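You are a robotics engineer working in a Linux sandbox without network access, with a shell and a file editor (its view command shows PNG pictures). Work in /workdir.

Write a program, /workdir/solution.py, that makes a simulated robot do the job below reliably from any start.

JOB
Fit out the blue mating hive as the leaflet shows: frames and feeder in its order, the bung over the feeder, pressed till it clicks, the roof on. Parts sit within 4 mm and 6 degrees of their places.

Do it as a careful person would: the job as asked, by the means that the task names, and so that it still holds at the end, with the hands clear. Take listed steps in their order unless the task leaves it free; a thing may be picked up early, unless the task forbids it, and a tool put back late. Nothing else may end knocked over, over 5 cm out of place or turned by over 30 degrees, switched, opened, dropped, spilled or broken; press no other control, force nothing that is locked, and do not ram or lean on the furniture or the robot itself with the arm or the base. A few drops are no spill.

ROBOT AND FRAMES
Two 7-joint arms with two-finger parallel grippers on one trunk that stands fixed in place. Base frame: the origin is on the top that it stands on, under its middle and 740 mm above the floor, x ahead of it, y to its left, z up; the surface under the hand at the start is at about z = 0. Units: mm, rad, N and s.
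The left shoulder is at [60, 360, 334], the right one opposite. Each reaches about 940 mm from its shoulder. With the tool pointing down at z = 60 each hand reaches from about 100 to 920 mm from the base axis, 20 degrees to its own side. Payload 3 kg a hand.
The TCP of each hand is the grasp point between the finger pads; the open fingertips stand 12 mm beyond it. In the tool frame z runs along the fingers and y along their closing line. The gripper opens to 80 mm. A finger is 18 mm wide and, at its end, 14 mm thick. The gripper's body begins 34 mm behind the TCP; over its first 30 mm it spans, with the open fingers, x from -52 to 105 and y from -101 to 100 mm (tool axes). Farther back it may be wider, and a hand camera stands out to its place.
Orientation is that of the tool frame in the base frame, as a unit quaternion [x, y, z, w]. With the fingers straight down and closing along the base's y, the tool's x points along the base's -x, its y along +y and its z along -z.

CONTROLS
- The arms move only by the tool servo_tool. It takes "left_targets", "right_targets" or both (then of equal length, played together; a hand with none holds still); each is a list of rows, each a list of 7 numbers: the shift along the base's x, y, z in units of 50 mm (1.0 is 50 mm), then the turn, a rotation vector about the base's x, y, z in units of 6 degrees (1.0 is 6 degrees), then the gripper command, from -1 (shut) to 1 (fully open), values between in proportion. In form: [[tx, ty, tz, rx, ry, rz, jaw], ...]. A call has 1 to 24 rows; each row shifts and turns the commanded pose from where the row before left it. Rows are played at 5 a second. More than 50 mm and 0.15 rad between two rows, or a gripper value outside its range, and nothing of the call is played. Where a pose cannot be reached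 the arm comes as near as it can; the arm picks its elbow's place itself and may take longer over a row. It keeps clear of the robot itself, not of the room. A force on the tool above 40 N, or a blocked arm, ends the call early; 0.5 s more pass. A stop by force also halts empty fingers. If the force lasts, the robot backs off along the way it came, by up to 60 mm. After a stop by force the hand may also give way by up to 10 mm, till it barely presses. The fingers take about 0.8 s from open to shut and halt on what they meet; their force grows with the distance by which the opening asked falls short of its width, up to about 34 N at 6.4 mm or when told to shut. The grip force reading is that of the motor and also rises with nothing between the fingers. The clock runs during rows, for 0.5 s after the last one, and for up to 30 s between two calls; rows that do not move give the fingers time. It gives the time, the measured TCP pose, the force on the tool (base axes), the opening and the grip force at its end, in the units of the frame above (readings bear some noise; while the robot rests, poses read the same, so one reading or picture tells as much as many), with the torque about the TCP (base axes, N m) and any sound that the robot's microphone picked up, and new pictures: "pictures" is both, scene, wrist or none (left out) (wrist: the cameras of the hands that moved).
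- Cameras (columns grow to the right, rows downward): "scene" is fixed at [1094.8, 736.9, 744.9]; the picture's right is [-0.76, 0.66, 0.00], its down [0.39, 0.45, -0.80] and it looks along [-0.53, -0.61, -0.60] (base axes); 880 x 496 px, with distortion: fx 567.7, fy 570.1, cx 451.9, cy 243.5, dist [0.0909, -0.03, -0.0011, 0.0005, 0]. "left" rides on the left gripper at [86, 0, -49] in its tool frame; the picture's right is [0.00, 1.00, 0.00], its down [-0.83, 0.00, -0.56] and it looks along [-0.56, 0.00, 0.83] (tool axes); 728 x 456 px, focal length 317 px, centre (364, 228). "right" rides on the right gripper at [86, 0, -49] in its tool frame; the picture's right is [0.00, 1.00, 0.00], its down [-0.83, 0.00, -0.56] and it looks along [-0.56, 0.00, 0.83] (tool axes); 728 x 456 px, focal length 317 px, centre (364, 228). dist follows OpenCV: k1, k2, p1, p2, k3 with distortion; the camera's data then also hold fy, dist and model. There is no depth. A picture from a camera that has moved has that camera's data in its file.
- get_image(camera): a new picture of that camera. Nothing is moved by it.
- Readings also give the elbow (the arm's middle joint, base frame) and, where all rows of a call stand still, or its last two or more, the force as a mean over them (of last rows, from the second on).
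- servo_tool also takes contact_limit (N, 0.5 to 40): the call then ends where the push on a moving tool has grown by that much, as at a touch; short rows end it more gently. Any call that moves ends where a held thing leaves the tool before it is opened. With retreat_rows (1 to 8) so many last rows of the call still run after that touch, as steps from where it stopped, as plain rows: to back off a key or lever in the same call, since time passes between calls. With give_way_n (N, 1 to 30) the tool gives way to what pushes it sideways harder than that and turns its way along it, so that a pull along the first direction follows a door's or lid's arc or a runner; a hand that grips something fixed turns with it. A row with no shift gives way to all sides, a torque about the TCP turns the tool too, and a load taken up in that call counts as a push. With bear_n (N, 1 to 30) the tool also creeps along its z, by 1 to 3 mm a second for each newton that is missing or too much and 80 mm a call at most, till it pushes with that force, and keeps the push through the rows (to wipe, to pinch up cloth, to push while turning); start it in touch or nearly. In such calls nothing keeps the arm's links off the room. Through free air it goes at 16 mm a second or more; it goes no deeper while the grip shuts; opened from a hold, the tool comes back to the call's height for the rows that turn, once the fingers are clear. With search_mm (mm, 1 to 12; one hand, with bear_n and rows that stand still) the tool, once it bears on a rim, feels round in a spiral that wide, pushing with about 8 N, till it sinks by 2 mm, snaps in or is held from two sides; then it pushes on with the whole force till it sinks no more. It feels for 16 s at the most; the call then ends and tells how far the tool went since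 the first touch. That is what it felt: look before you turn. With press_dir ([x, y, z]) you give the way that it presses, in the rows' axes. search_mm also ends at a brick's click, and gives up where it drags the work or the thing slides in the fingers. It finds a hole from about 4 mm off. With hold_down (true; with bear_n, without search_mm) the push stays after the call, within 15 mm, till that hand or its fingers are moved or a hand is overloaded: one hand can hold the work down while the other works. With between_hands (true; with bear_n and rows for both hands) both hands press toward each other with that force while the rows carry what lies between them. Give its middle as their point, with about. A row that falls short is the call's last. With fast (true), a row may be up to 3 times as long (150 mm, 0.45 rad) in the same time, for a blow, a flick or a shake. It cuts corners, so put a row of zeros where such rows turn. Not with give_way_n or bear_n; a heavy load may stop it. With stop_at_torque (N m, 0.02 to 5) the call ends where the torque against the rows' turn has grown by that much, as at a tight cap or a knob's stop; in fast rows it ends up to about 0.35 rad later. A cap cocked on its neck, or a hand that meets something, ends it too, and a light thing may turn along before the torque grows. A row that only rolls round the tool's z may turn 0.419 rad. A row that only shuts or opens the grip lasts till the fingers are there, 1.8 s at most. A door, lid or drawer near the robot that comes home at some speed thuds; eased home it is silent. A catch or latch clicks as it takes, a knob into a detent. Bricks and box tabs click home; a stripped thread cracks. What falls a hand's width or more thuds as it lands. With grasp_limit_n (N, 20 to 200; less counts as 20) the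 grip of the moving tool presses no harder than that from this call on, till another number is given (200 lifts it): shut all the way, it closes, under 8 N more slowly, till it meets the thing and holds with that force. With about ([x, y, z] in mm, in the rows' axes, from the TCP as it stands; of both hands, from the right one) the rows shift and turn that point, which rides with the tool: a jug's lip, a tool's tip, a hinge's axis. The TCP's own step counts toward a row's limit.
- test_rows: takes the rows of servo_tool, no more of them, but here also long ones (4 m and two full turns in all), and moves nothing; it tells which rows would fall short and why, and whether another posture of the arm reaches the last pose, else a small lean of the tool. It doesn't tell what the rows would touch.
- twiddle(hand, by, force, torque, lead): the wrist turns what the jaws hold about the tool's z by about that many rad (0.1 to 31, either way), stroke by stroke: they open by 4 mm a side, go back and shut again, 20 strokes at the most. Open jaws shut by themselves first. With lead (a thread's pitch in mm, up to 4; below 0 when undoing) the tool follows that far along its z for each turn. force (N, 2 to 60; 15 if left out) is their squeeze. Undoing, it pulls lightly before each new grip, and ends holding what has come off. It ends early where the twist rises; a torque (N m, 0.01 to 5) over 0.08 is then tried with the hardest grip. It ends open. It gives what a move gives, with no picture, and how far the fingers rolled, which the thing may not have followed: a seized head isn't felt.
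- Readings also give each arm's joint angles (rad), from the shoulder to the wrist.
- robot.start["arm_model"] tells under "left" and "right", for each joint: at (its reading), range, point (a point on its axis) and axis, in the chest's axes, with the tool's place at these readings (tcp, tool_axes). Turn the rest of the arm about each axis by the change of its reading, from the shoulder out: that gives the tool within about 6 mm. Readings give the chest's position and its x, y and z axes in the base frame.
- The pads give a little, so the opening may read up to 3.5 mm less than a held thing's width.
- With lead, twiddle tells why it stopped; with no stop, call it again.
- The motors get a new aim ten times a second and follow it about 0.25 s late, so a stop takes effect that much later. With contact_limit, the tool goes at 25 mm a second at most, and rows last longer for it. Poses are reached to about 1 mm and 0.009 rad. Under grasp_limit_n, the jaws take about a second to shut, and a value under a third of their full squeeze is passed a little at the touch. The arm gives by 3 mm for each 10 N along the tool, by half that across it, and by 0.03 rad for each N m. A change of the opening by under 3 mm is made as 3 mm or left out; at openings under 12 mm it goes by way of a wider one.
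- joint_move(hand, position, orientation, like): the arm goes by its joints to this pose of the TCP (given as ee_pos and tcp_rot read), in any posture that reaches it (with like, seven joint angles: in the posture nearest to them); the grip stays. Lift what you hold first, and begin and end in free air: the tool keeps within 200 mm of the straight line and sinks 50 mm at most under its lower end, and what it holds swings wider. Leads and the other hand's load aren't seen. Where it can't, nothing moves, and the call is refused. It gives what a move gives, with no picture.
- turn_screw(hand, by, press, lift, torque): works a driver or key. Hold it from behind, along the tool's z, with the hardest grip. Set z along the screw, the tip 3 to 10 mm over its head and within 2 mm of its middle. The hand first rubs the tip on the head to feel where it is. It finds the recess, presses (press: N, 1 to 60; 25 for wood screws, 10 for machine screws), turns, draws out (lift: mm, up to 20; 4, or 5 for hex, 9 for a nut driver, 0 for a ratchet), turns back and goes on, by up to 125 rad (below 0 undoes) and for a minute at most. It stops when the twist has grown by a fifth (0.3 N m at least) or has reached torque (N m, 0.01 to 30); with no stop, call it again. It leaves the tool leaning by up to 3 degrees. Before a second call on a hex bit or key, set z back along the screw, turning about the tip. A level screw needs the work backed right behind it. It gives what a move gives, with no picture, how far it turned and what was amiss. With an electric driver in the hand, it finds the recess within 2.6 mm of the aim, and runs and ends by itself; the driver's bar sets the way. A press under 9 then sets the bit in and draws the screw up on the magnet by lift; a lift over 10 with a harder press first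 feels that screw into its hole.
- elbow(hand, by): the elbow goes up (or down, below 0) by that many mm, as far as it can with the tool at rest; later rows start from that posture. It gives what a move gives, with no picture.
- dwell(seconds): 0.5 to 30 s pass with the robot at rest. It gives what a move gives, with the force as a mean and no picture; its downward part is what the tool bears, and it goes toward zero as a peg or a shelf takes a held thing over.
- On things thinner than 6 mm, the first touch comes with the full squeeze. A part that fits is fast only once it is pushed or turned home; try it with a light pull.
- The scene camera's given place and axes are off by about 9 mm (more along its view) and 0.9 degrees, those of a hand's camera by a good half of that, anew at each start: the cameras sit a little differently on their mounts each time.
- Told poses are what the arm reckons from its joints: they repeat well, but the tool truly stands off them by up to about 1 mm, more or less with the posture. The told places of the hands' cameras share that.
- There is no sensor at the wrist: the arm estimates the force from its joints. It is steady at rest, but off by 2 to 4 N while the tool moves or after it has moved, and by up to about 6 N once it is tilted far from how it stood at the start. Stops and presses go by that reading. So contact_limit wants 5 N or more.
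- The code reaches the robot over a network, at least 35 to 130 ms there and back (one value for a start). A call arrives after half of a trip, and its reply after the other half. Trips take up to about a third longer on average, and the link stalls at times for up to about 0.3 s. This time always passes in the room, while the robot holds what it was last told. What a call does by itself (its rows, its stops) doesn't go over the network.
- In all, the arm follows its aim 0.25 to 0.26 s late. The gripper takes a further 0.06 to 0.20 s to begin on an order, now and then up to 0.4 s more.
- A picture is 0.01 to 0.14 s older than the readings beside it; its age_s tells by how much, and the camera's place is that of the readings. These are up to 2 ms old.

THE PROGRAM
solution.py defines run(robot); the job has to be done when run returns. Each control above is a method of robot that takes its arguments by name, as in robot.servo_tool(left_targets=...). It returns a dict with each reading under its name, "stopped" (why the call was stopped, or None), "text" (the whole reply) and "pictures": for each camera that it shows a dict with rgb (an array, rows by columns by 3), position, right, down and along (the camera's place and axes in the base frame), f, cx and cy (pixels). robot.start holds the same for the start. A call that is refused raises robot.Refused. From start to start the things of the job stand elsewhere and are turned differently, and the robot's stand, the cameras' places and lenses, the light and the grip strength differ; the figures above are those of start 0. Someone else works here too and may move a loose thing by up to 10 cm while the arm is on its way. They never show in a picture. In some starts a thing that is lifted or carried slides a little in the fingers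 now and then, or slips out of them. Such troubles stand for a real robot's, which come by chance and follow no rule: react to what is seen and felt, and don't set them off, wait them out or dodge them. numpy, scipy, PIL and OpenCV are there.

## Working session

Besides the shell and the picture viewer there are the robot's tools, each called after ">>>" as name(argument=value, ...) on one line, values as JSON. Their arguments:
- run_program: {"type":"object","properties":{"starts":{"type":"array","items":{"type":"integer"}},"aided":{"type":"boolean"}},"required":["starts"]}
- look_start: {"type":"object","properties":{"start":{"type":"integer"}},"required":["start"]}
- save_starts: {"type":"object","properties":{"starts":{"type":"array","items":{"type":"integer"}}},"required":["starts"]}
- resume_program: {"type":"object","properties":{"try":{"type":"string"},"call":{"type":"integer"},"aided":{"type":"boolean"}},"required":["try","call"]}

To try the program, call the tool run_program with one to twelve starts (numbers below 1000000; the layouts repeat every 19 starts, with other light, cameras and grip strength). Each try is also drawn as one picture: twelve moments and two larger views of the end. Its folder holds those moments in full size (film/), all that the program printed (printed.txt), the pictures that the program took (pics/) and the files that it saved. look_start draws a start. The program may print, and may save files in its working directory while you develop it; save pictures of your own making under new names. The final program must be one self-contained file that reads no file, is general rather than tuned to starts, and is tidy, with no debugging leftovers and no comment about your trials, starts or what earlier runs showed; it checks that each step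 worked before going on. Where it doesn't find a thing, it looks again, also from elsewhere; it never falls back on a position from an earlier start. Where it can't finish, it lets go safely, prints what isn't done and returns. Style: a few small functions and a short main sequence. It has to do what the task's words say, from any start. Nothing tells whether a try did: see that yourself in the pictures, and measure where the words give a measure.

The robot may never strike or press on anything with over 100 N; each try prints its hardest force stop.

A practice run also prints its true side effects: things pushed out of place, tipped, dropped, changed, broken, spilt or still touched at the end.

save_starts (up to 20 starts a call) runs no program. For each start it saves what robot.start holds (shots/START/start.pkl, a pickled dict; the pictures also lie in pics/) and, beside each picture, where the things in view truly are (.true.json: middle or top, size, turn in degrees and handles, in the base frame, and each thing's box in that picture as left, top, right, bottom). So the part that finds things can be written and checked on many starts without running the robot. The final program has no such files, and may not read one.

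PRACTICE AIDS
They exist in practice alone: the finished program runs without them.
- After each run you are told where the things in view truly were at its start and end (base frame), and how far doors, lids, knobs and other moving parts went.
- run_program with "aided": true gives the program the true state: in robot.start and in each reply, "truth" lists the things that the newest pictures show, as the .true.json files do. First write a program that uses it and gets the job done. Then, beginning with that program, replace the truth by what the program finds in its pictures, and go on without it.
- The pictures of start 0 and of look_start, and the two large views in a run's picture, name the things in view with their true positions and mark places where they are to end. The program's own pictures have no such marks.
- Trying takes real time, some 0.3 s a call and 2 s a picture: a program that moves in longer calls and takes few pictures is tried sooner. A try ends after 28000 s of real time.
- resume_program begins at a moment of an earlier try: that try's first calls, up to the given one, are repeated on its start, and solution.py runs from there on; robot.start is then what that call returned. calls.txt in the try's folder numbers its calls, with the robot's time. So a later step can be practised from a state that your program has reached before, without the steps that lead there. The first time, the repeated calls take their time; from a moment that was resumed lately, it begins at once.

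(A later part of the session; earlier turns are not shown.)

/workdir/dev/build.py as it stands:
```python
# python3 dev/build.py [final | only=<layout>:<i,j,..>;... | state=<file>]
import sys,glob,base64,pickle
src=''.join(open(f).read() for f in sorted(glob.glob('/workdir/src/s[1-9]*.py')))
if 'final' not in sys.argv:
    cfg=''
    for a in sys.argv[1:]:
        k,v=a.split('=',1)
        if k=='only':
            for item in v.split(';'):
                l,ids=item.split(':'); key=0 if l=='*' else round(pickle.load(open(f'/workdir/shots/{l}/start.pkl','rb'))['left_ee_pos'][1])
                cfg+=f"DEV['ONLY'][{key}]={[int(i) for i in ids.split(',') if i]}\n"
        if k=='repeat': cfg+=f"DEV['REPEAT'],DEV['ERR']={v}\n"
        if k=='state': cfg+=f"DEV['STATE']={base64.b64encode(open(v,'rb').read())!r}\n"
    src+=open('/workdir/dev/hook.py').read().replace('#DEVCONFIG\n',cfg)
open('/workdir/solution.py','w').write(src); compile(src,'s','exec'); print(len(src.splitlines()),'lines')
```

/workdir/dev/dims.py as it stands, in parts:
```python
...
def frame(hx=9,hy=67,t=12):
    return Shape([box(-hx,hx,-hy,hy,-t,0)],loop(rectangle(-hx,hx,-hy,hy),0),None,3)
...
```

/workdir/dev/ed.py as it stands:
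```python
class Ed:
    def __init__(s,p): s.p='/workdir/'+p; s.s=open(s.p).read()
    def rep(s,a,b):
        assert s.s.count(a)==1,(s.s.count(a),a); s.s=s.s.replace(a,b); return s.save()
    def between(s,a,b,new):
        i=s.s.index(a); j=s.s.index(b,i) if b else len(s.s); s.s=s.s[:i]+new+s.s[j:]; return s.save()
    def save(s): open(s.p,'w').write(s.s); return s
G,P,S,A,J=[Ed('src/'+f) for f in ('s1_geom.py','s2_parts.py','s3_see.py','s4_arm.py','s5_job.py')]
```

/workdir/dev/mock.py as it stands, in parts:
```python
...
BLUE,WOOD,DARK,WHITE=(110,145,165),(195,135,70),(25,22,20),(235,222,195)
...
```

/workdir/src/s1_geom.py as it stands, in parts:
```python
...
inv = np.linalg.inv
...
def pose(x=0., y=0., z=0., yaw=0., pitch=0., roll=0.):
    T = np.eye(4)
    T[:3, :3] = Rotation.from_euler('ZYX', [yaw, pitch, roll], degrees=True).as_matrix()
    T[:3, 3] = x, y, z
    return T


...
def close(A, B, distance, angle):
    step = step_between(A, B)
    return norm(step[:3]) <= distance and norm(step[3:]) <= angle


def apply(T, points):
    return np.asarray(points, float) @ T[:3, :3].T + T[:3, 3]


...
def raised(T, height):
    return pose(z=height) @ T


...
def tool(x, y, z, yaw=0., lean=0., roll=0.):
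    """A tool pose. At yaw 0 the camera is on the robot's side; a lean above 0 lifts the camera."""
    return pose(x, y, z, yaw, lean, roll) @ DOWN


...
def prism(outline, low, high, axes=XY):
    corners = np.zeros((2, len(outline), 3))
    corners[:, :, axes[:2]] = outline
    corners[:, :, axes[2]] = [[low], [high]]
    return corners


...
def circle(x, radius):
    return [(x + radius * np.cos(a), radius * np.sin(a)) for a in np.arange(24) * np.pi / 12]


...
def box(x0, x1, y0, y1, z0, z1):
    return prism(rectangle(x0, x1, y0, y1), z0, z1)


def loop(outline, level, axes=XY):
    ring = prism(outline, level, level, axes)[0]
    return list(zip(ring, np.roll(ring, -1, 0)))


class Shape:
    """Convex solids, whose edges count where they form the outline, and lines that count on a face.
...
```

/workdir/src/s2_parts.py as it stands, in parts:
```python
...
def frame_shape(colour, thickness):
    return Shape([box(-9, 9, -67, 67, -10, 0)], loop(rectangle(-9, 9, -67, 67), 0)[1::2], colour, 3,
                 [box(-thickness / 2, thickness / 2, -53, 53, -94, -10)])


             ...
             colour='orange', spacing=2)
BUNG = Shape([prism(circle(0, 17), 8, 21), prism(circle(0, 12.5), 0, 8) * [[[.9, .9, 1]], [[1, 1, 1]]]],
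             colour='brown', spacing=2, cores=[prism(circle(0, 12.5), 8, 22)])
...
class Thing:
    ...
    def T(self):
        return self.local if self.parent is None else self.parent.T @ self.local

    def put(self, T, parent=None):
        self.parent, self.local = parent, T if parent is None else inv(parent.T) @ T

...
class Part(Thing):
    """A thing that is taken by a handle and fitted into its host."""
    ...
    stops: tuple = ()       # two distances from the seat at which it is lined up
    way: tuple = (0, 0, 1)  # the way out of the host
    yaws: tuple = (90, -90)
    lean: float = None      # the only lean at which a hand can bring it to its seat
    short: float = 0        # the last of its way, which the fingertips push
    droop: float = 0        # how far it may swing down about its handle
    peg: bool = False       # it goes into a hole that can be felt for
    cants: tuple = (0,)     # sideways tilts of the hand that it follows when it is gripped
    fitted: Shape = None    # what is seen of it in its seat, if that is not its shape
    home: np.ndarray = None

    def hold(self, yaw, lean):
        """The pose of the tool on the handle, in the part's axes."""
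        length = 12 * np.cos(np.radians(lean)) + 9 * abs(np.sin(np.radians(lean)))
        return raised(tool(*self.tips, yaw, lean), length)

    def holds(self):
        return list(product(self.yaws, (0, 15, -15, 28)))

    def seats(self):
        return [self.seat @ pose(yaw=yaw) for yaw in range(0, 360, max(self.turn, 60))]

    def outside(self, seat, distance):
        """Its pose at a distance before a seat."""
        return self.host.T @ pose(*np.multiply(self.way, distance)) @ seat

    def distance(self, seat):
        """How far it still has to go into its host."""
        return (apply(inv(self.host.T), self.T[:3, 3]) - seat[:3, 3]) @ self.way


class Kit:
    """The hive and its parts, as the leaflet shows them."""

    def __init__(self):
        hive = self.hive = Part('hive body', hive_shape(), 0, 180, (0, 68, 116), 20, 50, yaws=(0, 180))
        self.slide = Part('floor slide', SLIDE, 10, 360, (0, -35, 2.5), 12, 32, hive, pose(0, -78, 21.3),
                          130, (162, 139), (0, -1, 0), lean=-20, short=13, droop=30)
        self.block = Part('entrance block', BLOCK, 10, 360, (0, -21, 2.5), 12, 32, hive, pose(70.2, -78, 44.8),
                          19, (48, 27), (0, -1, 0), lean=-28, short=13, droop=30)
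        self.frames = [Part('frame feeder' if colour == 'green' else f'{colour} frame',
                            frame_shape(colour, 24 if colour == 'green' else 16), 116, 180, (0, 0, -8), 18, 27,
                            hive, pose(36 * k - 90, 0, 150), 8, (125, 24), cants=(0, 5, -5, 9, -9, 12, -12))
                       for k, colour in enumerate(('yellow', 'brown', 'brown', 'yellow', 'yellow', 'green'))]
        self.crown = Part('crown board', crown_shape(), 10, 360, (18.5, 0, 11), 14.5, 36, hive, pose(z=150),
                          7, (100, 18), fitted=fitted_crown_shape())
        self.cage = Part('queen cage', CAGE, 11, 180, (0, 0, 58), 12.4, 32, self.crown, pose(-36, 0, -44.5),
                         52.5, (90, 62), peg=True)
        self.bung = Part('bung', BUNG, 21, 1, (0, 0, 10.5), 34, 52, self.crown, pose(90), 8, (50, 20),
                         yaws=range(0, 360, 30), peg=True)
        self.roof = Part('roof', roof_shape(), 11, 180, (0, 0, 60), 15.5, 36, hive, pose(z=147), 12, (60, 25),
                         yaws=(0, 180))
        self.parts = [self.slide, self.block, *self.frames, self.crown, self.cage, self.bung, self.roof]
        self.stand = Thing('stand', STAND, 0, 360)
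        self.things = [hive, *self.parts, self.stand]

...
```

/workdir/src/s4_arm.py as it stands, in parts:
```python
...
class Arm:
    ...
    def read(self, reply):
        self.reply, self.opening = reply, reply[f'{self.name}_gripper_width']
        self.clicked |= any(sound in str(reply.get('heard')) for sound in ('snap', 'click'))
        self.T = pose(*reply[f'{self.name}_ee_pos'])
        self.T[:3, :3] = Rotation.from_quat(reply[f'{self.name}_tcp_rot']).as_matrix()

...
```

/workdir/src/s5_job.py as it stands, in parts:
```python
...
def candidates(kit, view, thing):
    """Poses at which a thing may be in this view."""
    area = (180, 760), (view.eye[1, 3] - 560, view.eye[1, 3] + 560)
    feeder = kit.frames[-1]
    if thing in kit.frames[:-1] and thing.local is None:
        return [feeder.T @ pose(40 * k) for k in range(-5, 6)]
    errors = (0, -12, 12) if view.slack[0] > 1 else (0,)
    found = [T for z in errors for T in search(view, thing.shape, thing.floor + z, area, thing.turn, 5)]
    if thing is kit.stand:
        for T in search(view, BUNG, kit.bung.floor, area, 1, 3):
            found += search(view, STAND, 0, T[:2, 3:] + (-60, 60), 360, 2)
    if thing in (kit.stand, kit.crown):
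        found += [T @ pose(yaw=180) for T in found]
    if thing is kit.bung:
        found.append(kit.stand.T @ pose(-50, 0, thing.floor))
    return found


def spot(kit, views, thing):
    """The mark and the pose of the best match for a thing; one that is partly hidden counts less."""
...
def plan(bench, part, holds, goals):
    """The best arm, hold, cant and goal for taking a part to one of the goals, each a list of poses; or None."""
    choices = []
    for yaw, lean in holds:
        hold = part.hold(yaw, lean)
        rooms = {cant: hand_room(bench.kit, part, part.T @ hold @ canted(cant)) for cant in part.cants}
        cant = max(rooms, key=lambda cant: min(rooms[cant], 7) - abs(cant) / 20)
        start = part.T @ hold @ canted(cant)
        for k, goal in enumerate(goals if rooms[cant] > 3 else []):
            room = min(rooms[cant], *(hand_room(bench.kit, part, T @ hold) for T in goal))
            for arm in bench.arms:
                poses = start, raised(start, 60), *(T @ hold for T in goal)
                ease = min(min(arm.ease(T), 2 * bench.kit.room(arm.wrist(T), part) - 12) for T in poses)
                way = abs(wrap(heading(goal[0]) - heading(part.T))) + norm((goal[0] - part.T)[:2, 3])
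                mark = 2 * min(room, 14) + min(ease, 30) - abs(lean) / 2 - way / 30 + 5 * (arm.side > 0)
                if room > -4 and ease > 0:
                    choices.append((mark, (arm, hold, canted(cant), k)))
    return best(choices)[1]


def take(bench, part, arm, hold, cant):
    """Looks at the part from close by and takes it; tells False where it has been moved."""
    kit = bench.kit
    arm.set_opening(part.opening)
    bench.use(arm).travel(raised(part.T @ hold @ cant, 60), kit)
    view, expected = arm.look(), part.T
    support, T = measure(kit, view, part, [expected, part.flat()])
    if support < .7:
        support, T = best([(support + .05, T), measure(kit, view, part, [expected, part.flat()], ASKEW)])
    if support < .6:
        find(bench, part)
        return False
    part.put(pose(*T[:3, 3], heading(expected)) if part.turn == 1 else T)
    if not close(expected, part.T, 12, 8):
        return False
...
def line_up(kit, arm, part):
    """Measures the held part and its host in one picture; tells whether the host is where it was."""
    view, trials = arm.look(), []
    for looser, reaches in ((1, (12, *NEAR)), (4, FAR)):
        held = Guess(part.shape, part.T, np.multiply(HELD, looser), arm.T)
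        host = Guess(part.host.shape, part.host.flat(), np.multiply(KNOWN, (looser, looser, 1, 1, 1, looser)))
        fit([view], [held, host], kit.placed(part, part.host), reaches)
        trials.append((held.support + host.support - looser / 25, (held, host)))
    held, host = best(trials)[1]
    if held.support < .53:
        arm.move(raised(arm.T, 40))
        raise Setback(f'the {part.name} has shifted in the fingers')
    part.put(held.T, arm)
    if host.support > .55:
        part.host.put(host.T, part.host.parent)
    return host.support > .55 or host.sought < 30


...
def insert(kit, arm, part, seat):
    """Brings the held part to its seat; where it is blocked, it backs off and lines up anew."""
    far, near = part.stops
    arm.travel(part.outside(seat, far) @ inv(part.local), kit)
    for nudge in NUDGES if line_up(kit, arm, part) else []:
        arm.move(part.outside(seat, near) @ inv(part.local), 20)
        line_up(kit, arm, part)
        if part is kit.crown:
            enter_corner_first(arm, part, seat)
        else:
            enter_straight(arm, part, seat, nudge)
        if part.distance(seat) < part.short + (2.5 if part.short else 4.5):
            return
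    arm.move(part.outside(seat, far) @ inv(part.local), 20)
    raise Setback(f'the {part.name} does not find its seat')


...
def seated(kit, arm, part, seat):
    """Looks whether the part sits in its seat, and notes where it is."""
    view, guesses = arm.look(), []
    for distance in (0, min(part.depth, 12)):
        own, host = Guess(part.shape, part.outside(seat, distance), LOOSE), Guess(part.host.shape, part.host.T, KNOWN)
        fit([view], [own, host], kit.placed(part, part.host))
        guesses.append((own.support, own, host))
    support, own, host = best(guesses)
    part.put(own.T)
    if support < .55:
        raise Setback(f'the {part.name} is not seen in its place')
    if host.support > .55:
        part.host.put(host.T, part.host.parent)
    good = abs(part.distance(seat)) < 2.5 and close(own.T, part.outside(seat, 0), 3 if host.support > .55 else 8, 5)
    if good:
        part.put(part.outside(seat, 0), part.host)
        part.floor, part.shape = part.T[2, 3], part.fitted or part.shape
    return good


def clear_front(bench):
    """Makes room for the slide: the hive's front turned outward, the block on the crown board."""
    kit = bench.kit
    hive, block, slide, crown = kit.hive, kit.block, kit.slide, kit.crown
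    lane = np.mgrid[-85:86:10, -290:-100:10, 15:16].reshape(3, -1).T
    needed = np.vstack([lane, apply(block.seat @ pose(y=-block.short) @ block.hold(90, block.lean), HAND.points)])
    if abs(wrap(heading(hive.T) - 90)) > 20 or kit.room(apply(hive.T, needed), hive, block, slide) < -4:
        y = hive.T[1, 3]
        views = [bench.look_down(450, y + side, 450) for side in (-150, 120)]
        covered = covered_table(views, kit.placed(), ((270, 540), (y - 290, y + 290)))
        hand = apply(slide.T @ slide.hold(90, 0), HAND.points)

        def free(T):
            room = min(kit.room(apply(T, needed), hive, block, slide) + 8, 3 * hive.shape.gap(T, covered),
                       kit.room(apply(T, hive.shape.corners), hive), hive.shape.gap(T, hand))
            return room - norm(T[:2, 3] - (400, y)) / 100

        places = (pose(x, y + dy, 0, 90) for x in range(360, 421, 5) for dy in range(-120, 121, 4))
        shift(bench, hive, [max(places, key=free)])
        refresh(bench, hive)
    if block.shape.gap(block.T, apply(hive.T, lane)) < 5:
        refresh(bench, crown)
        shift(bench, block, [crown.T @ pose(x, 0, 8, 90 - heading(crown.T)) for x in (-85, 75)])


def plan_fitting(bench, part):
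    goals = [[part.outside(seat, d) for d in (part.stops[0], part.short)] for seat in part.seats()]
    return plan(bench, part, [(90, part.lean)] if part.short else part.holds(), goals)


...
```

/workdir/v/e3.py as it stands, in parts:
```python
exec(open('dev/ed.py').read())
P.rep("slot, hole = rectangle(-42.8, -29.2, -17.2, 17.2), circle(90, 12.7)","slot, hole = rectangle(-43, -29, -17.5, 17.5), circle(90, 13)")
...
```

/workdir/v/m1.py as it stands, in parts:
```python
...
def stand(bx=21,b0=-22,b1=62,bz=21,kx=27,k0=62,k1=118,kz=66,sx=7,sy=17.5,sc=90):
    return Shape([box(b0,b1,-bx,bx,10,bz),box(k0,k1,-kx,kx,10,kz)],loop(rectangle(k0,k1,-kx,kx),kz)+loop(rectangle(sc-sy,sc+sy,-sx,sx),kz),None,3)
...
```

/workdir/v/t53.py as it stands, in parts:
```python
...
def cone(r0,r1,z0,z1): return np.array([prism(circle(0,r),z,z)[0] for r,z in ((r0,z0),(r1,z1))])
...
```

View /workdir/v/a.png

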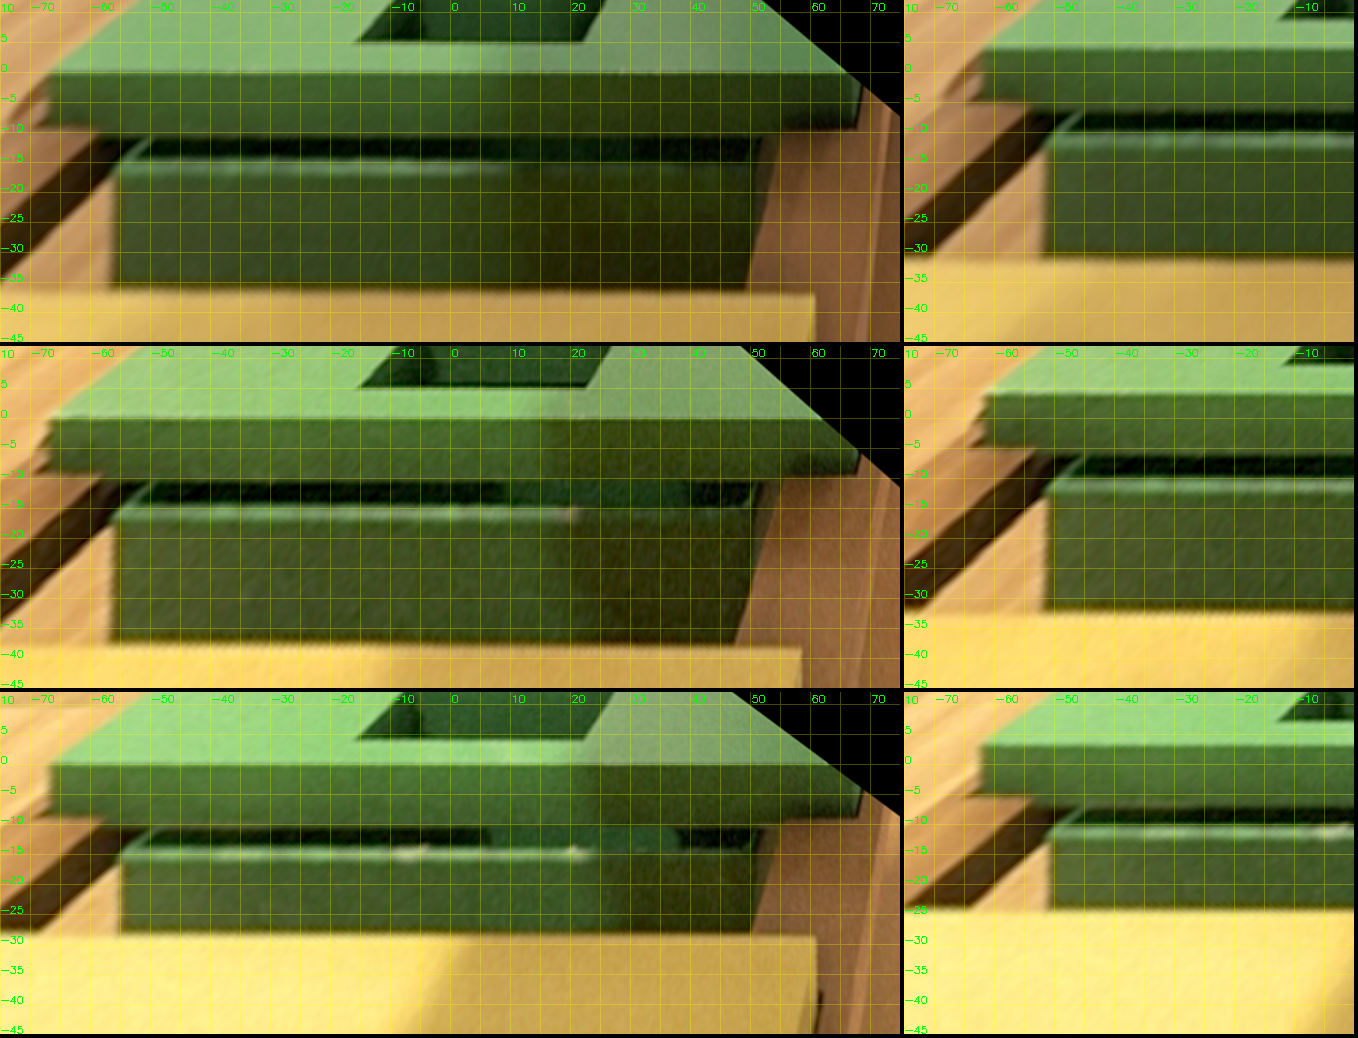

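```bash
cd /workdir; export OMP_NUM_THREADS=1; cat > v/e4.py <<'E'
exec(open('dev/ed.py').read())
G.rep('''def loop(outline''','''def cone(low, high, low_radius, high_radius):
    return np.array([prism(circle(0, r), z, z)[0] for z, r in ((low, low_radius), (high, high_radius))])


def loop(outline''')
P.between("BUNG = Shape","STAND =","BUNG = Shape([cone(0, 8, 11, 12.5), cone(8, 20, 17, 17), cone(20, 22, 17, 15.7)], colour='brown', spacing=2)\n")
P.between("        self.frames = [","        self.crown =",'''        self.frames = [frame(hive, 36 * k - 90, colour)
                       for k, colour in enumerate(('yellow', 'brown', 'brown', 'yellow', 'yellow', 'green'))]
''')
P.rep('''class Kit:''','''def frame(hive, x, colour):
    name, thickness, grip = ('feeder', 24, 9.5) if colour == 'green' else (f'{colour} frame', 16, 13.5)
    return Part(name, frame_shape(colour, thickness), 116, 180, (0, 0, -grip), 18, 27, hive, pose(x, 0, 150),
                8, (125, 24), cants=(0, 5, -5, 9, -9, 12, -12))


class Kit:''')
P.rep('''        return [self.seat @ pose(yaw=yaw) for yaw in range(0, 360, max(self.turn, 60))]
''','''        return [self.seat @ pose(yaw=yaw) for yaw in range(0, 360, max(self.turn, 60)) if self.host]
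''')
P.rep('''        return (apply(inv(self.host.T), self.T[:3, 3]) - seat[:3, 3]) @ self.way
''','''        return (apply(inv(self.host.T), self.T[:3, 3]) - seat[:3, 3]) @ self.way

    def settle(self, leeway=3):
        """Tells whether it is in its seat; if so, it goes with its host from now on."""
        for seat in self.seats():
            goal = self.outside(seat, 0)
            if abs(self.distance(seat)) < 2.5 and close(self.T, goal, leeway, 5 if self.turn > 1 else 180):
                self.put(goal, self.host)
                self.floor, self.shape = goal[2, 3], self.fitted or self.shape
                return True
        return False
''')
J.rep('''        return [feeder.T @ pose(40 * k) for k in range(-5, 6)]
''','''        return [feeder.T @ pose(40 * k) for k in range(-5, 6)]
''')
J.rep('''        found.append(kit.stand.T @ pose(-50, 0, thing.floor))
    return found
''','''        found.append(kit.stand.T @ pose(-50, 0, thing.floor))
    if thing.local is not None:
        found += [thing.T, *(thing.outside(seat, 0) for seat in thing.seats())]
    return found
''')
J.between("    good = abs(part.distance(seat)) < 2.5","def clear_front","    return part.settle(3 if host.support > .55 else 8)\n\n\n")
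J.rep('''        if part.distance(seat) < part.short + (2.5 if part.short else 4.5):
''','''        if arm.clicked or part.distance(seat) < part.short + (2.5 if part.short else 4.5):
''')
J.rep('''    kit = bench.kit
    if part.short:
        distance''','''    kit = bench.kit
    if (part is not kit.bung or any(arm.clicked for arm in bench.arms)) and part.settle():
        return True
    if part.short:
        distance''')
J.rep('''        trials.append((held.support + host.support - looser / 25, (held, host)))
''','''        trials.append((held.support + host.support - looser / 25, (held, host)))
        if min(held.support, host.support) > .78:
            break
''')
E
python3 v/e4.py; cat dev/mocks.sh; time dev/mocks.sh 0 5
```

```text
#!/bin/bash
cd /workdir; export OMP_NUM_THREADS=1; a=("$@"); n=$(( (${#a[@]}+1)/2 ))
(timeout 570 python3 dev/mock.py ${a[@]:0:$n} > v/m1.txt 2>&1 &  timeout 570 python3 dev/mock.py ${a[@]:$n} > v/m2.txt 2>&1; wait); cat v/m1.txt v/m2.txt | grep -v -e ' grip ' -e ' seat ' -e ' down ' -e '== start' | cut -c1-130
Trying again, as the bung does not find its seat.
Trying again, as the bung does not find its seat.
Trying again, as the bung does not find its seat.
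Trying again, as the bung does not find its seat.
Trying again, as the bung does not find its seat.
Trying again, as the bung does not find its seat.
Stopped, as the bung would not go into its place. Not fitted: bung, roof
END 0 sim 570 calls 237 pics 72 real 50 seated 10 warn 0
   MOCK t=17 !!arms near
Trying again, as the brown frame cannot be taken.
Trying again, as the brown frame cannot be taken.
Trying again, as the brown frame cannot be taken.
Trying again, as the brown frame cannot be taken.
Trying again, as the brown frame cannot be taken.
Trying again, as the brown frame cannot be taken.
Stopped, as the brown frame would not go into its place. Not fitted: brown frame, yellow frame, yellow frame, feeder, crown board,
END 5 sim 254 calls 109 pics 41 real 30 seated 4 warn 1
real	0m50.046s
user	1m19.644s
sys	0m0.561s
```

```bash
cd /workdir; cat dev/mock.py
```

```text
# kinematic mock of the robot, for logic checks only
exec(open('/workdir/dev/dv.py').read())
cv2.setNumThreads(1)
BLUE,WOOD,DARK,WHITE=(110,145,165),(195,135,70),(25,22,20),(235,222,195)
def model(n):
    if n=='hive':
        S=[(b,BLUE) for b in [box(-134,134,-78,-69.3,12,157),box(-134,134,69.3,78,12,157),box(-134,-124.8,-78,78,12,157),box(124.8,134,-78,78,12,157)]]
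        S+=[(b,(85,115,130)) for b in [box(-133,133,-77.9,-58,12,138),box(-133,133,58,77.9,12,138),box(-133,-118,-77,77,12,149),box(118,133,-77,77,12,149)]]
        S+=[(box(x+9.5,x+26.5 if x<90 else 120,*sorted((58.1*e,69*e)),130,149),(100,130,150)) for x in range(-126,91,36) for e in (-1,1)]
        return S+[(box(-130,130,-70,70,12.5,20),(90,80,70)),(box(-76.2,76.2,-78.05,-77,20.2,29.5),DARK),(box(34.6,105.8,-78.05,-77,44,61.6),DARK),(box(28.4,112,-95.5,-78,38,44),WOOD)]
    if n=='slide': return [(b,WHITE) for b in [prism(tongue(75.5,130,3.4,8),0,7.2),box(-40,40,-5,0,0,13),box(-6,6,-46,-5,0,21.5)]]
    if n=='block': return [(b,(180,62,44)) for b in [prism(tongue(35,19,2.6,3),9.5,13),prism(tongue(35,16.6,2.6,1),9.5,16),box(-35,10,0,18.5,0,9.5),box(26,35,0,18.5,0,9.5),box(-38.8,38.8,-4,0,9.5,20),box(-6,6,-28.8,-4,0,17.8)]]
    if n in('yellow','brown','green'):
        c=dict(yellow=(235,195,80),brown=(90,56,38),green=(75,130,60))[n]; t=12 if n=='green' else 8
        return [(box(-9,9,-67,67,-10,0),c),(box(-t,t,-53,53,-94,-10),tuple(.6*np.array(c)))]
    if n=='crown': return [(box(-124,124,-68.5,68.5,0,8),WOOD),(box(11.3,25.8,-34,34,8,28),(170,112,58)),(box(-42.8,-29.2,-17.2,17.2,7,8.05),DARK),(prism(circle(90,12.7),7,8.05),DARK)]
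    if n=='cage': return [(b,(225,105,35)) for b in [box(-6.5,6.5,-17,17,0,52.5),box(-11,11,-22,22,52.5,55.4),box(-6.2,6.2,-16,16,55.4,72)]]
    if n=='bung': return [(prism(circle(0,17),8,21.5),(85,52,33)),(prism(circle(0,12.5),0,8),(85,52,33))]
    if n=='stand': return [(b+[40,0,0],c) for b,c in [(box(-35,35,-24,24,0,66),(180,112,55)),(box(-120,40,-28,28,10,18),(150,95,48)),(box(-135,135,-190,35,0,10),(85,82,62)),(box(-17.5,17.5,-7,7,65,66.05),DARK)]]
    if n=='roof': return [(prism([(-92,22),(92,22),(92,24),(0,57),(-92,24)],-146,146,YZ),(135,118,92)),(box(-60,60,-7.7,7.7,54,78),WOOD),(box(-140,140,-86,86,0,22),BLUE)]
    if n=='rack': return [(box(-142,102,55,71,-116,-10),(160,100,50)),(box(-142,102,-71,-55,-116,-10),(160,100,50))]
    if n=='leaflet': return [(prism([(-96,0),(96,0),(70,265)],-210,210,YZ),WHITE)]
    if n=='mat': return [(box(-140,140,-80,80,0,10),(85,82,62))]
    if n=='finger': return [(box(-9,9,0,14,-3,12),(30,28,26)),(prism([(0,-3),(14,-3),(29,-30),(4,-30)],-11,11,YZ),(170,160,150))]
class Obj:
    def __init__(s,n,T):
        s.n,s.T,s.host=n,T,None; s.solids=[(b.reshape(-1,3),np.unique(ConvexHull(b.reshape(-1,3)).equations.round(6),axis=0),np.array(c,np.float32)) for b,c in model(n)]
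    def depth(s,P):
        L=apply(inv(s.T),P).T; return max(-(p[:,:3]@L+p[:,3:]).max(0).min() for _,p,_ in s.solids)
U,Vv=np.meshgrid((np.arange(728)-363.5)/317,(np.arange(456)-227.5)/317); RAY=np.dstack([U,Vv,np.ones_like(U)]).astype(np.float32)
def render(objs,eye,rng):
    d=RAY@eye[2,:3].astype(np.float32); Z=np.where(d<-1e-3,-eye[2,3]/np.minimum(d,-1e-3),1e5).astype(np.float32); im=np.empty((456,728,3),np.float32); im[:]=(170,122,68)
    for o in objs:
        E=inv(o.T)@eye
        for c,p,col in o.solids:
            q=apply(inv(E),c)
            if (q[:,2]<5).all(): continue
            if (q[:,2]<5).any(): a,b=np.array([0,0]),np.array([728,456])
            else:
                px=q[:,:2]/q[:,2:]*317+(363.5,227.5); a=np.maximum(px.min(0)-1,0).astype(int); b=np.minimum(px.max(0)+2,(728,456)).astype(int)
            if (b<=a).any(): continue
            sl=np.s_[a[1]:b[1],a[0]:b[0]]; R=RAY[sl]; n=(p[:,:3]@E[:3,:3]).astype(np.float32); off=(p[:,:3]@E[:3,3]+p[:,3]).astype(np.float32)
            ent=np.zeros(R.shape[:2],np.float32); lv=np.full(R.shape[:2],1e9,np.float32); face=np.zeros(R.shape[:2],np.int8)
            for k in range(len(p)):
                s=R[0,:,0]*n[k,0]+(R[:,0,1]*n[k,1]+n[k,2]+1e-9)[:,None]; s[s==0]=1e-9; t=-off[k]/s
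                m=(s<0)&(t>ent); ent[m]=t[m]; face[m]=k; lv=np.where(s>0,np.minimum(lv,t),lv)
            m=(ent<lv)&(ent<Z[sl])&(ent>1); N=p[:,:3]@o.T[:3,:3].T; sh=(.68+.32*N@[.25,.35,.9]).astype(np.float32)
            Z[sl][m]=ent[m]; im[sl][m]=col*sh[face[m]][:,None]
    return (cv2.GaussianBlur(im,(0,0),.8)+rng.normal(0,1.5,im.shape).astype(np.float32)).clip(0,255).astype(np.uint8)
HANDLE=dict(hive=((0,68,125),20),slide=((0,-30,12),12),block=((0,-19,10),12),yellow=((0,0,-4),18),brown=((0,0,-4),18),green=((0,0,-4),18),crown=((18.5,0,20),14.5),cage=((0,0,65),12.4),bung=((0,0,16),34),roof=((0,0,68),15.5))
class Mock:
    class Refused(Exception): pass
    def __init__(s,start,hook=None):
        s.rng=np.random.default_rng(start); d=pickle.load(open(f'/workdir/shots/{start%19}/start.pkl','rb')); s.t=0; s.calls=0; s.pics=0; s.hook=hook; s.notes=[]
        s.objs=[Obj(n,T) for n,T in truth(start)]; s.by={o.n:o for o in s.objs}
        s.objs+=[Obj('rack',s.by['green'].T.copy()),Obj('mat',pose(595,s.by['slide'].T[1,3]+90,0,90)),Obj('mat',s.by['crown'].T@pose(-30,10,-10))]; s.objs+=[Obj('leaflet',pose(219,s.by['stand'].T[1,3]-45,0,90))]; s.fing=[Obj('finger',np.eye(4)) for _ in range(2)]
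        s.A={}
        for h,side in (('left',1),('right',-1)):
            s.A[h]=dict(side=side,cmd=tool(*d[h+'_ee_pos']),T=tool(*d[h+'_ee_pos']),w=80.,load=None,yaw=0.,mount=CAMERA@twist(s.rng.normal(0,1,6)*[3,3,8,.35,.35,.35]))
        s.start=s.reply(None); s.start['pictures']={h:s.picture(h,False) for h in s.A}
    def note(s,*a):
        t=' '.join(map(str,a))
        if not s.notes or s.notes[-1]!=t: s.notes.append(t); print('   MOCK t=%.0f'%s.t,t)
    def picture(s,h,draw=True):
        a=s.A[h]; E=a['T']@CAMERA
        for f,turn in zip(s.fing,(0,180)): f.T=a['T']@pose(yaw=turn)@pose(y=a['w']/2)
        s.last=render(s.objs+s.fing,a['T']@a['mount'],s.rng) if draw else None
        return dict(rgb=s.last,position=E[:3,3],right=E[:3,0],down=E[:3,1],along=E[:3,2],f=317.,cx=364.,cy=228.)
    def get_image(s,camera): s.t+=.1; s.pics+=1; return dict(pictures={camera:s.picture(camera)})
    def reply(s,stopped,text=''):
        r=dict(stopped=stopped,text=text,time_s=s.t,heard=text or None)
        for h,a in s.A.items():
            b=np.degrees(np.arctan2(a['T'][1,3]-360*a['side'],a['T'][0,3]-60))
            r.update({h+'_ee_pos':a['T'][:3,3].round(1),h+'_tcp_rot':Rotation.from_matrix(a['T'][:3,:3]).as_quat().round(3),h+'_gripper_width':a['w']-(.5 if a['load'] else 0),h+'_force':[0,0,0],h+'_ft_torque':[0,0,0],h+'_grip_force':0,h+'_joint angles':[0]*6+[a['side']*np.radians(a['yaw']-b)]})
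        return r
    def moveobj(s,o,T):
        D=T@inv(o.T); o.T=T
        for q in s.objs:
            if q.host is o: s.moveobj(q,D@q.T)
    def seats(s,o):
        H,C=s.by['hive'],s.by['crown']
        if o.n in('yellow','brown','green'): return H,[pose(x,0,150,y) for x in range(-90,91,36) for y in (0,180)]
        return dict(slide=(H,[pose(0,-78,21.3)]),block=(H,[pose(70.2,-78,44.8)]),crown=(H,[pose(z=150)]),cage=(C,[pose(-36,0,-44.5,y) for y in (0,180)]),bung=(C,[pose(90)]),roof=(H,[pose(z=146,yaw=y) for y in (0,180)]),hive=(H,[]))[o.n]
    def release(s,o):
        H,S=s.seats(o)
        for seat in S:
            e=untwist(inv(H.T@seat)@o.T)
            if norm(e[:3])<17 and (norm(e[3:])<6 or o.n=='bung'):
                s.note('seat',o.n,seat[0,3],e.round(1)); o.host=H; o.T=H.T@seat@pose(y=min(0,e[1]) if o.n in('slide','block') else 0); return
        z=FLOOR[o.n] if o.n not in('yellow','brown','green','bung','cage') else o.T[2,3]
        if o.n=='block' and s.by['crown'].depth(apply(o.T,[[0,0,0]])*[1,1,0]+[0,0,14])>0: z=18
        s.note('down',o.n,o.T[:3,3].round(0),round(heading(o.T)),'drop %.1f'%(o.T[2,3]-z)); s.moveobj(o,pose(*o.T[:2,3],z,heading(o.T)))
    def servo_tool(s,left_targets=None,right_targets=None,fast=False,contact_limit=None,bear_n=None,search_mm=None,**kw):
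        h='left' if left_targets else 'right'; a=s.A[h]; rows=left_targets or right_targets; s.calls+=1; s.t+=.6; assert len(rows)<=24; json.dumps(rows); stopped=None
        for r in rows:
            r=np.array(r); k=3 if fast else 1; assert norm(r[:3])<=k and norm(r[3:6])*6<=8.59*k and abs(r[6])<=1,r
            T=a['cmd'].copy(); T[:3,3]+=r[:3]*50; T[:3,:3]=twist(np.r_[0,0,0,r[3:6]*6])[:3,:3]@T[:3,:3]; a['cmd']=T
            s.t+=max(.2,norm(r[:3])*2 if contact_limit else 0); old=a['T']
            if norm(r[:6])>1e-6: a['T']=T@twist(s.rng.normal(0,1,6)*[.15,.15,.15,.05,.05,.05])
            a['yaw']+=wrap(tool_angles(T)[0]-a['yaw']); sh=np.array([60,360*a['side'],334]); rel=a['side']*(a['yaw']-np.degrees(np.arctan2(T[1,3]-sh[1],T[0,3]-60)))
            x,y,z=apply(inv(T),sh); span=np.hypot(np.hypot(x,y)-88,z+207)
            if not -209<rel<119: s.note('!!wrist',h,round(rel,-1))
            if not 180<span<715: s.note('!!reach',h,round(span,-1))
            if norm(T[:3,3]-s.A['left' if h=='right' else 'right']['T'][:3,3])<330: s.note('!!arms near')
            if a['load']:
                o=a['load']; s.moveobj(o,a['T']@a['grip']); P=apply(o.T,SH[o.n].points); H,S=s.seats(o)
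                for q in s.objs:
                    if q is not o and q.host is not o and q.depth(P)>2.5 and not any(norm(apply(inv(H.T@seat),o.T[:3,3])[[0,2] if o.n in('slide','block') else [0,1]])<3 for seat in S) and not(q.n=='stand' and o.n=='cage'): s.note('!!load hits',o.n,q.n)
            w=(r[6]+1)*40
            if abs(w-a['w'])>.5 and (w>a['w'] or not a['load']):
                if norm(r[:6])<1e-6: s.t+=.5
                if a['load']: o=a['load']; a['load']=None; s.release(o)
                elif w<a['w']:
                    for o in s.objs:
                        if o.n in HANDLE:
                            c,wd=HANDLE[o.n]; p=apply(inv(a['T'])@o.T,c)
                            if abs(p[0])<15 and abs(p[1])<(a['w']-wd)/2+.1 and -6<p[2]<14 and w<wd:
                                G=inv(a['T'])@o.T; ax=G[:3,1 if o.n in('hive','roof') else 0]; ax=ax*np.sign(ax[1])
                                F=pose(*p)@(twist(np.r_[0,0,0,np.degrees(np.cross(ax,[0,1,0]))]) if o.n!='bung' else np.eye(4))@pose(*-p)
                                a['grip']=pose(y=-p[1])@F@G; a['load']=o; o.host=None; w=wd; s.note('grip',h,o.n,p.round(1),tool_angles(T).round(0)); break
                a['w']=w
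            P=np.vstack([apply(a['T'],np.vstack([HAND.points,finger_points(a['w'])])),Arm.wrist(type('A',(),dict(shoulder=sh)),a['T'])])
            if P[:,2].min()<3: s.note('!!table')
            for q in s.objs:
                if q is not a['load'] and (dq:=q.depth(P))>0:
                    if q.n in('slide','block') and q.host and a['w']<1:
                        while q.depth(P)>0 and apply(inv(q.host.T),q.T[:3,3])[1]<-78: q.T=q.T@pose(y=.2)
                    elif dq>.7: s.note('!!hand hits',q.n)
            if s.hook and (stopped:=s.hook(s,a)): break
        return s.reply(stopped,'a click' if bear_n and bear_n>20 else '')
    def dwell(s,seconds): s.t+=seconds; return s.reply(None)
if __name__=='__main__':
    for st in map(int,sys.argv[1:]):
        print('== start',st); m=Mock(st); t=time.time(); run(m)
        print('END',st,'sim %.0f calls %d pics %d real %.0f'%(m.t,m.calls,m.pics,time.time()-t),'seated',sum(o.host is not None for o in m.objs),'warn',sum('!!' in n for n in m.notes)); cv2.imwrite('/workdir/v/mock.png',m.last[...,::-1])
```

```bash
cd /workdir; export OMP_NUM_THREADS=1; cat > v/e5.py <<'E'
exec(open('dev/ed.py').read())
M=Ed('dev/mock.py')
M.between("    if n=='crown': return","    if n=='cage'","""    if n=='crown':
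        ring=[prism([a[:2],b[:2],d[:2],c[:2]],0,8) for (a,b),(c,d) in zip(loop(circle(90,13),0),loop(circle(90,25),0))]
        return [(b,WOOD) for b in ring+[box(*xs,-68.5,68.5,0,8) for xs in ((-124,-43),(-29,76),(104,124))]+[box(-124,124,*ys,0,8) for ys in ((-68.5,-17.5),(17.5,68.5))]]+[(box(11.3,25.8,-34,34,8,28),(170,112,58))]
""")
M.rep("[(prism(circle(0,17),8,21.5),(85,52,33)),(prism(circle(0,12.5),0,8),(85,52,33))]","[(cone(8,20,17,17),(85,52,33)),(cone(20,22,17,15.7),(85,52,33)),(cone(0,8,11,12.5),(150,95,50))]")
P.rep('''    def hold(self, yaw, lean):
        """The pose of the tool on the handle, in the part's axes."""
        length = 12 * np.cos(np.radians(lean)) + 9 * abs(np.sin(np.radians(lean)))
        return raised(tool(*self.tips, yaw, lean), length)

    def holds(self):
        return list(product(self.yaws, (0, 15, -15, 28)))
''','''    def hold(self, yaw, lean):
        """The pose of the tool on the handle, in the part's axes."""
        length = 12 * np.cos(np.radians(lean)) + 9 * abs(np.sin(np.radians(lean)))
        return raised(tool(*self.tips, yaw, lean), length)

    def holds(self):
        """The holds to choose from, each with how much it is disliked."""
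        return [(abs(lean) / 2 + 2 * rise, raised(self.hold(yaw, lean), rise))
                for yaw, lean, rise in product(self.yaws, (0, 15, -15, 28), self.rises)]
''')
P.rep("    fitted: Shape = None ","    rises: tuple = (0,)     # how much higher it may be gripped where room is short\n    fitted: Shape = None ")
P.rep('''    name, thickness, grip = ('feeder', 24, 9.5) if colour == 'green' else (f'{colour} frame', 16, 13.5)
''','''    name, thickness, grip = ('feeder', 24, 9.5) if colour == 'green' else (f'{colour} frame', 16, 13.5)
''')
P.rep("cants=(0, 5, -5, 9, -9, 12, -12))","cants=(0, 5, -5, 9, -9, 12, -12), rises=(0, grip - 8))")
J.rep('''    for yaw, lean in holds:
        hold = part.hold(yaw, lean)
''','''    for dislike, hold in holds:
''')
J.rep("- abs(lean) / 2 - way / 30","- dislike - way / 30")
J.rep("[(90, part.lean)] if part.short else part.holds()","[(0, part.hold(90, part.lean))] if part.short else part.holds()")
E
python3 v/e5.py; time dev/mocks.sh 0 5; grep grip v/m2.txt
```

```text
END 0 sim 397 calls 174 pics 59 real 35 seated 12 warn 0
   MOCK t=17 !!arms near
END 5 sim 415 calls 191 pics 64 real 43 seated 12 warn 1
   MOCK t=53 grip right hive [0.4 0.3 2.9] [179.   0.  -0.]
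   MOCK t=83 grip left block [-1.4  0.   4.4] [-67.   0.  -0.]
   MOCK t=104 grip left slide [ 5.2 -0.2  2.5] [-100.    0.   -0.]
   MOCK t=125 grip left slide [-2.9 -0.1  6.2] [ 90. -20.   0.]
   MOCK t=164 grip left block [ 1.4 -0.1  7.5] [180. -28.   0.]
   MOCK t=191 grip left yellow [ 0.4 -0.1  1.9] [-0. -0.  0.]
   MOCK t=213 grip left brown [ 0.1 -0.   2. ] [-0. -0. -0.]
   MOCK t=235 grip left brown [-0.3 -0.2  8.2] [ -0.   0. -12.]
   MOCK t=256 grip left yellow [ 0.3 -0.2  1.9] [-0. -0.  0.]
   MOCK t=277 grip left yellow [ 0.1 -1.4  2.5] [  0.  -0. -12.]
   MOCK t=298 grip left green [0.  0.2 6.4] [-0. -0.  0.]
   MOCK t=320 grip left crown [-0.5 -0.2  2.9] [ 6.  0. -0.]
   MOCK t=345 grip left cage [ 1.1 -0.2  3.9] [ 3. -0. -0.]
   MOCK t=369 grip left bung [-0.4 -0.3  6.8] [-0. -0.  0.]
   MOCK t=397 grip left roof [-0.3 -0.1  4. ] [-177.   -0.   -0.]
real	0m43.603s
user	1m18.288s
sys	0m0.465s
```

```bash
cd /workdir; python3 dev/build.py; rm -rf v/src_015; cp -r src v/src_015
```

```text
1261 lines
```

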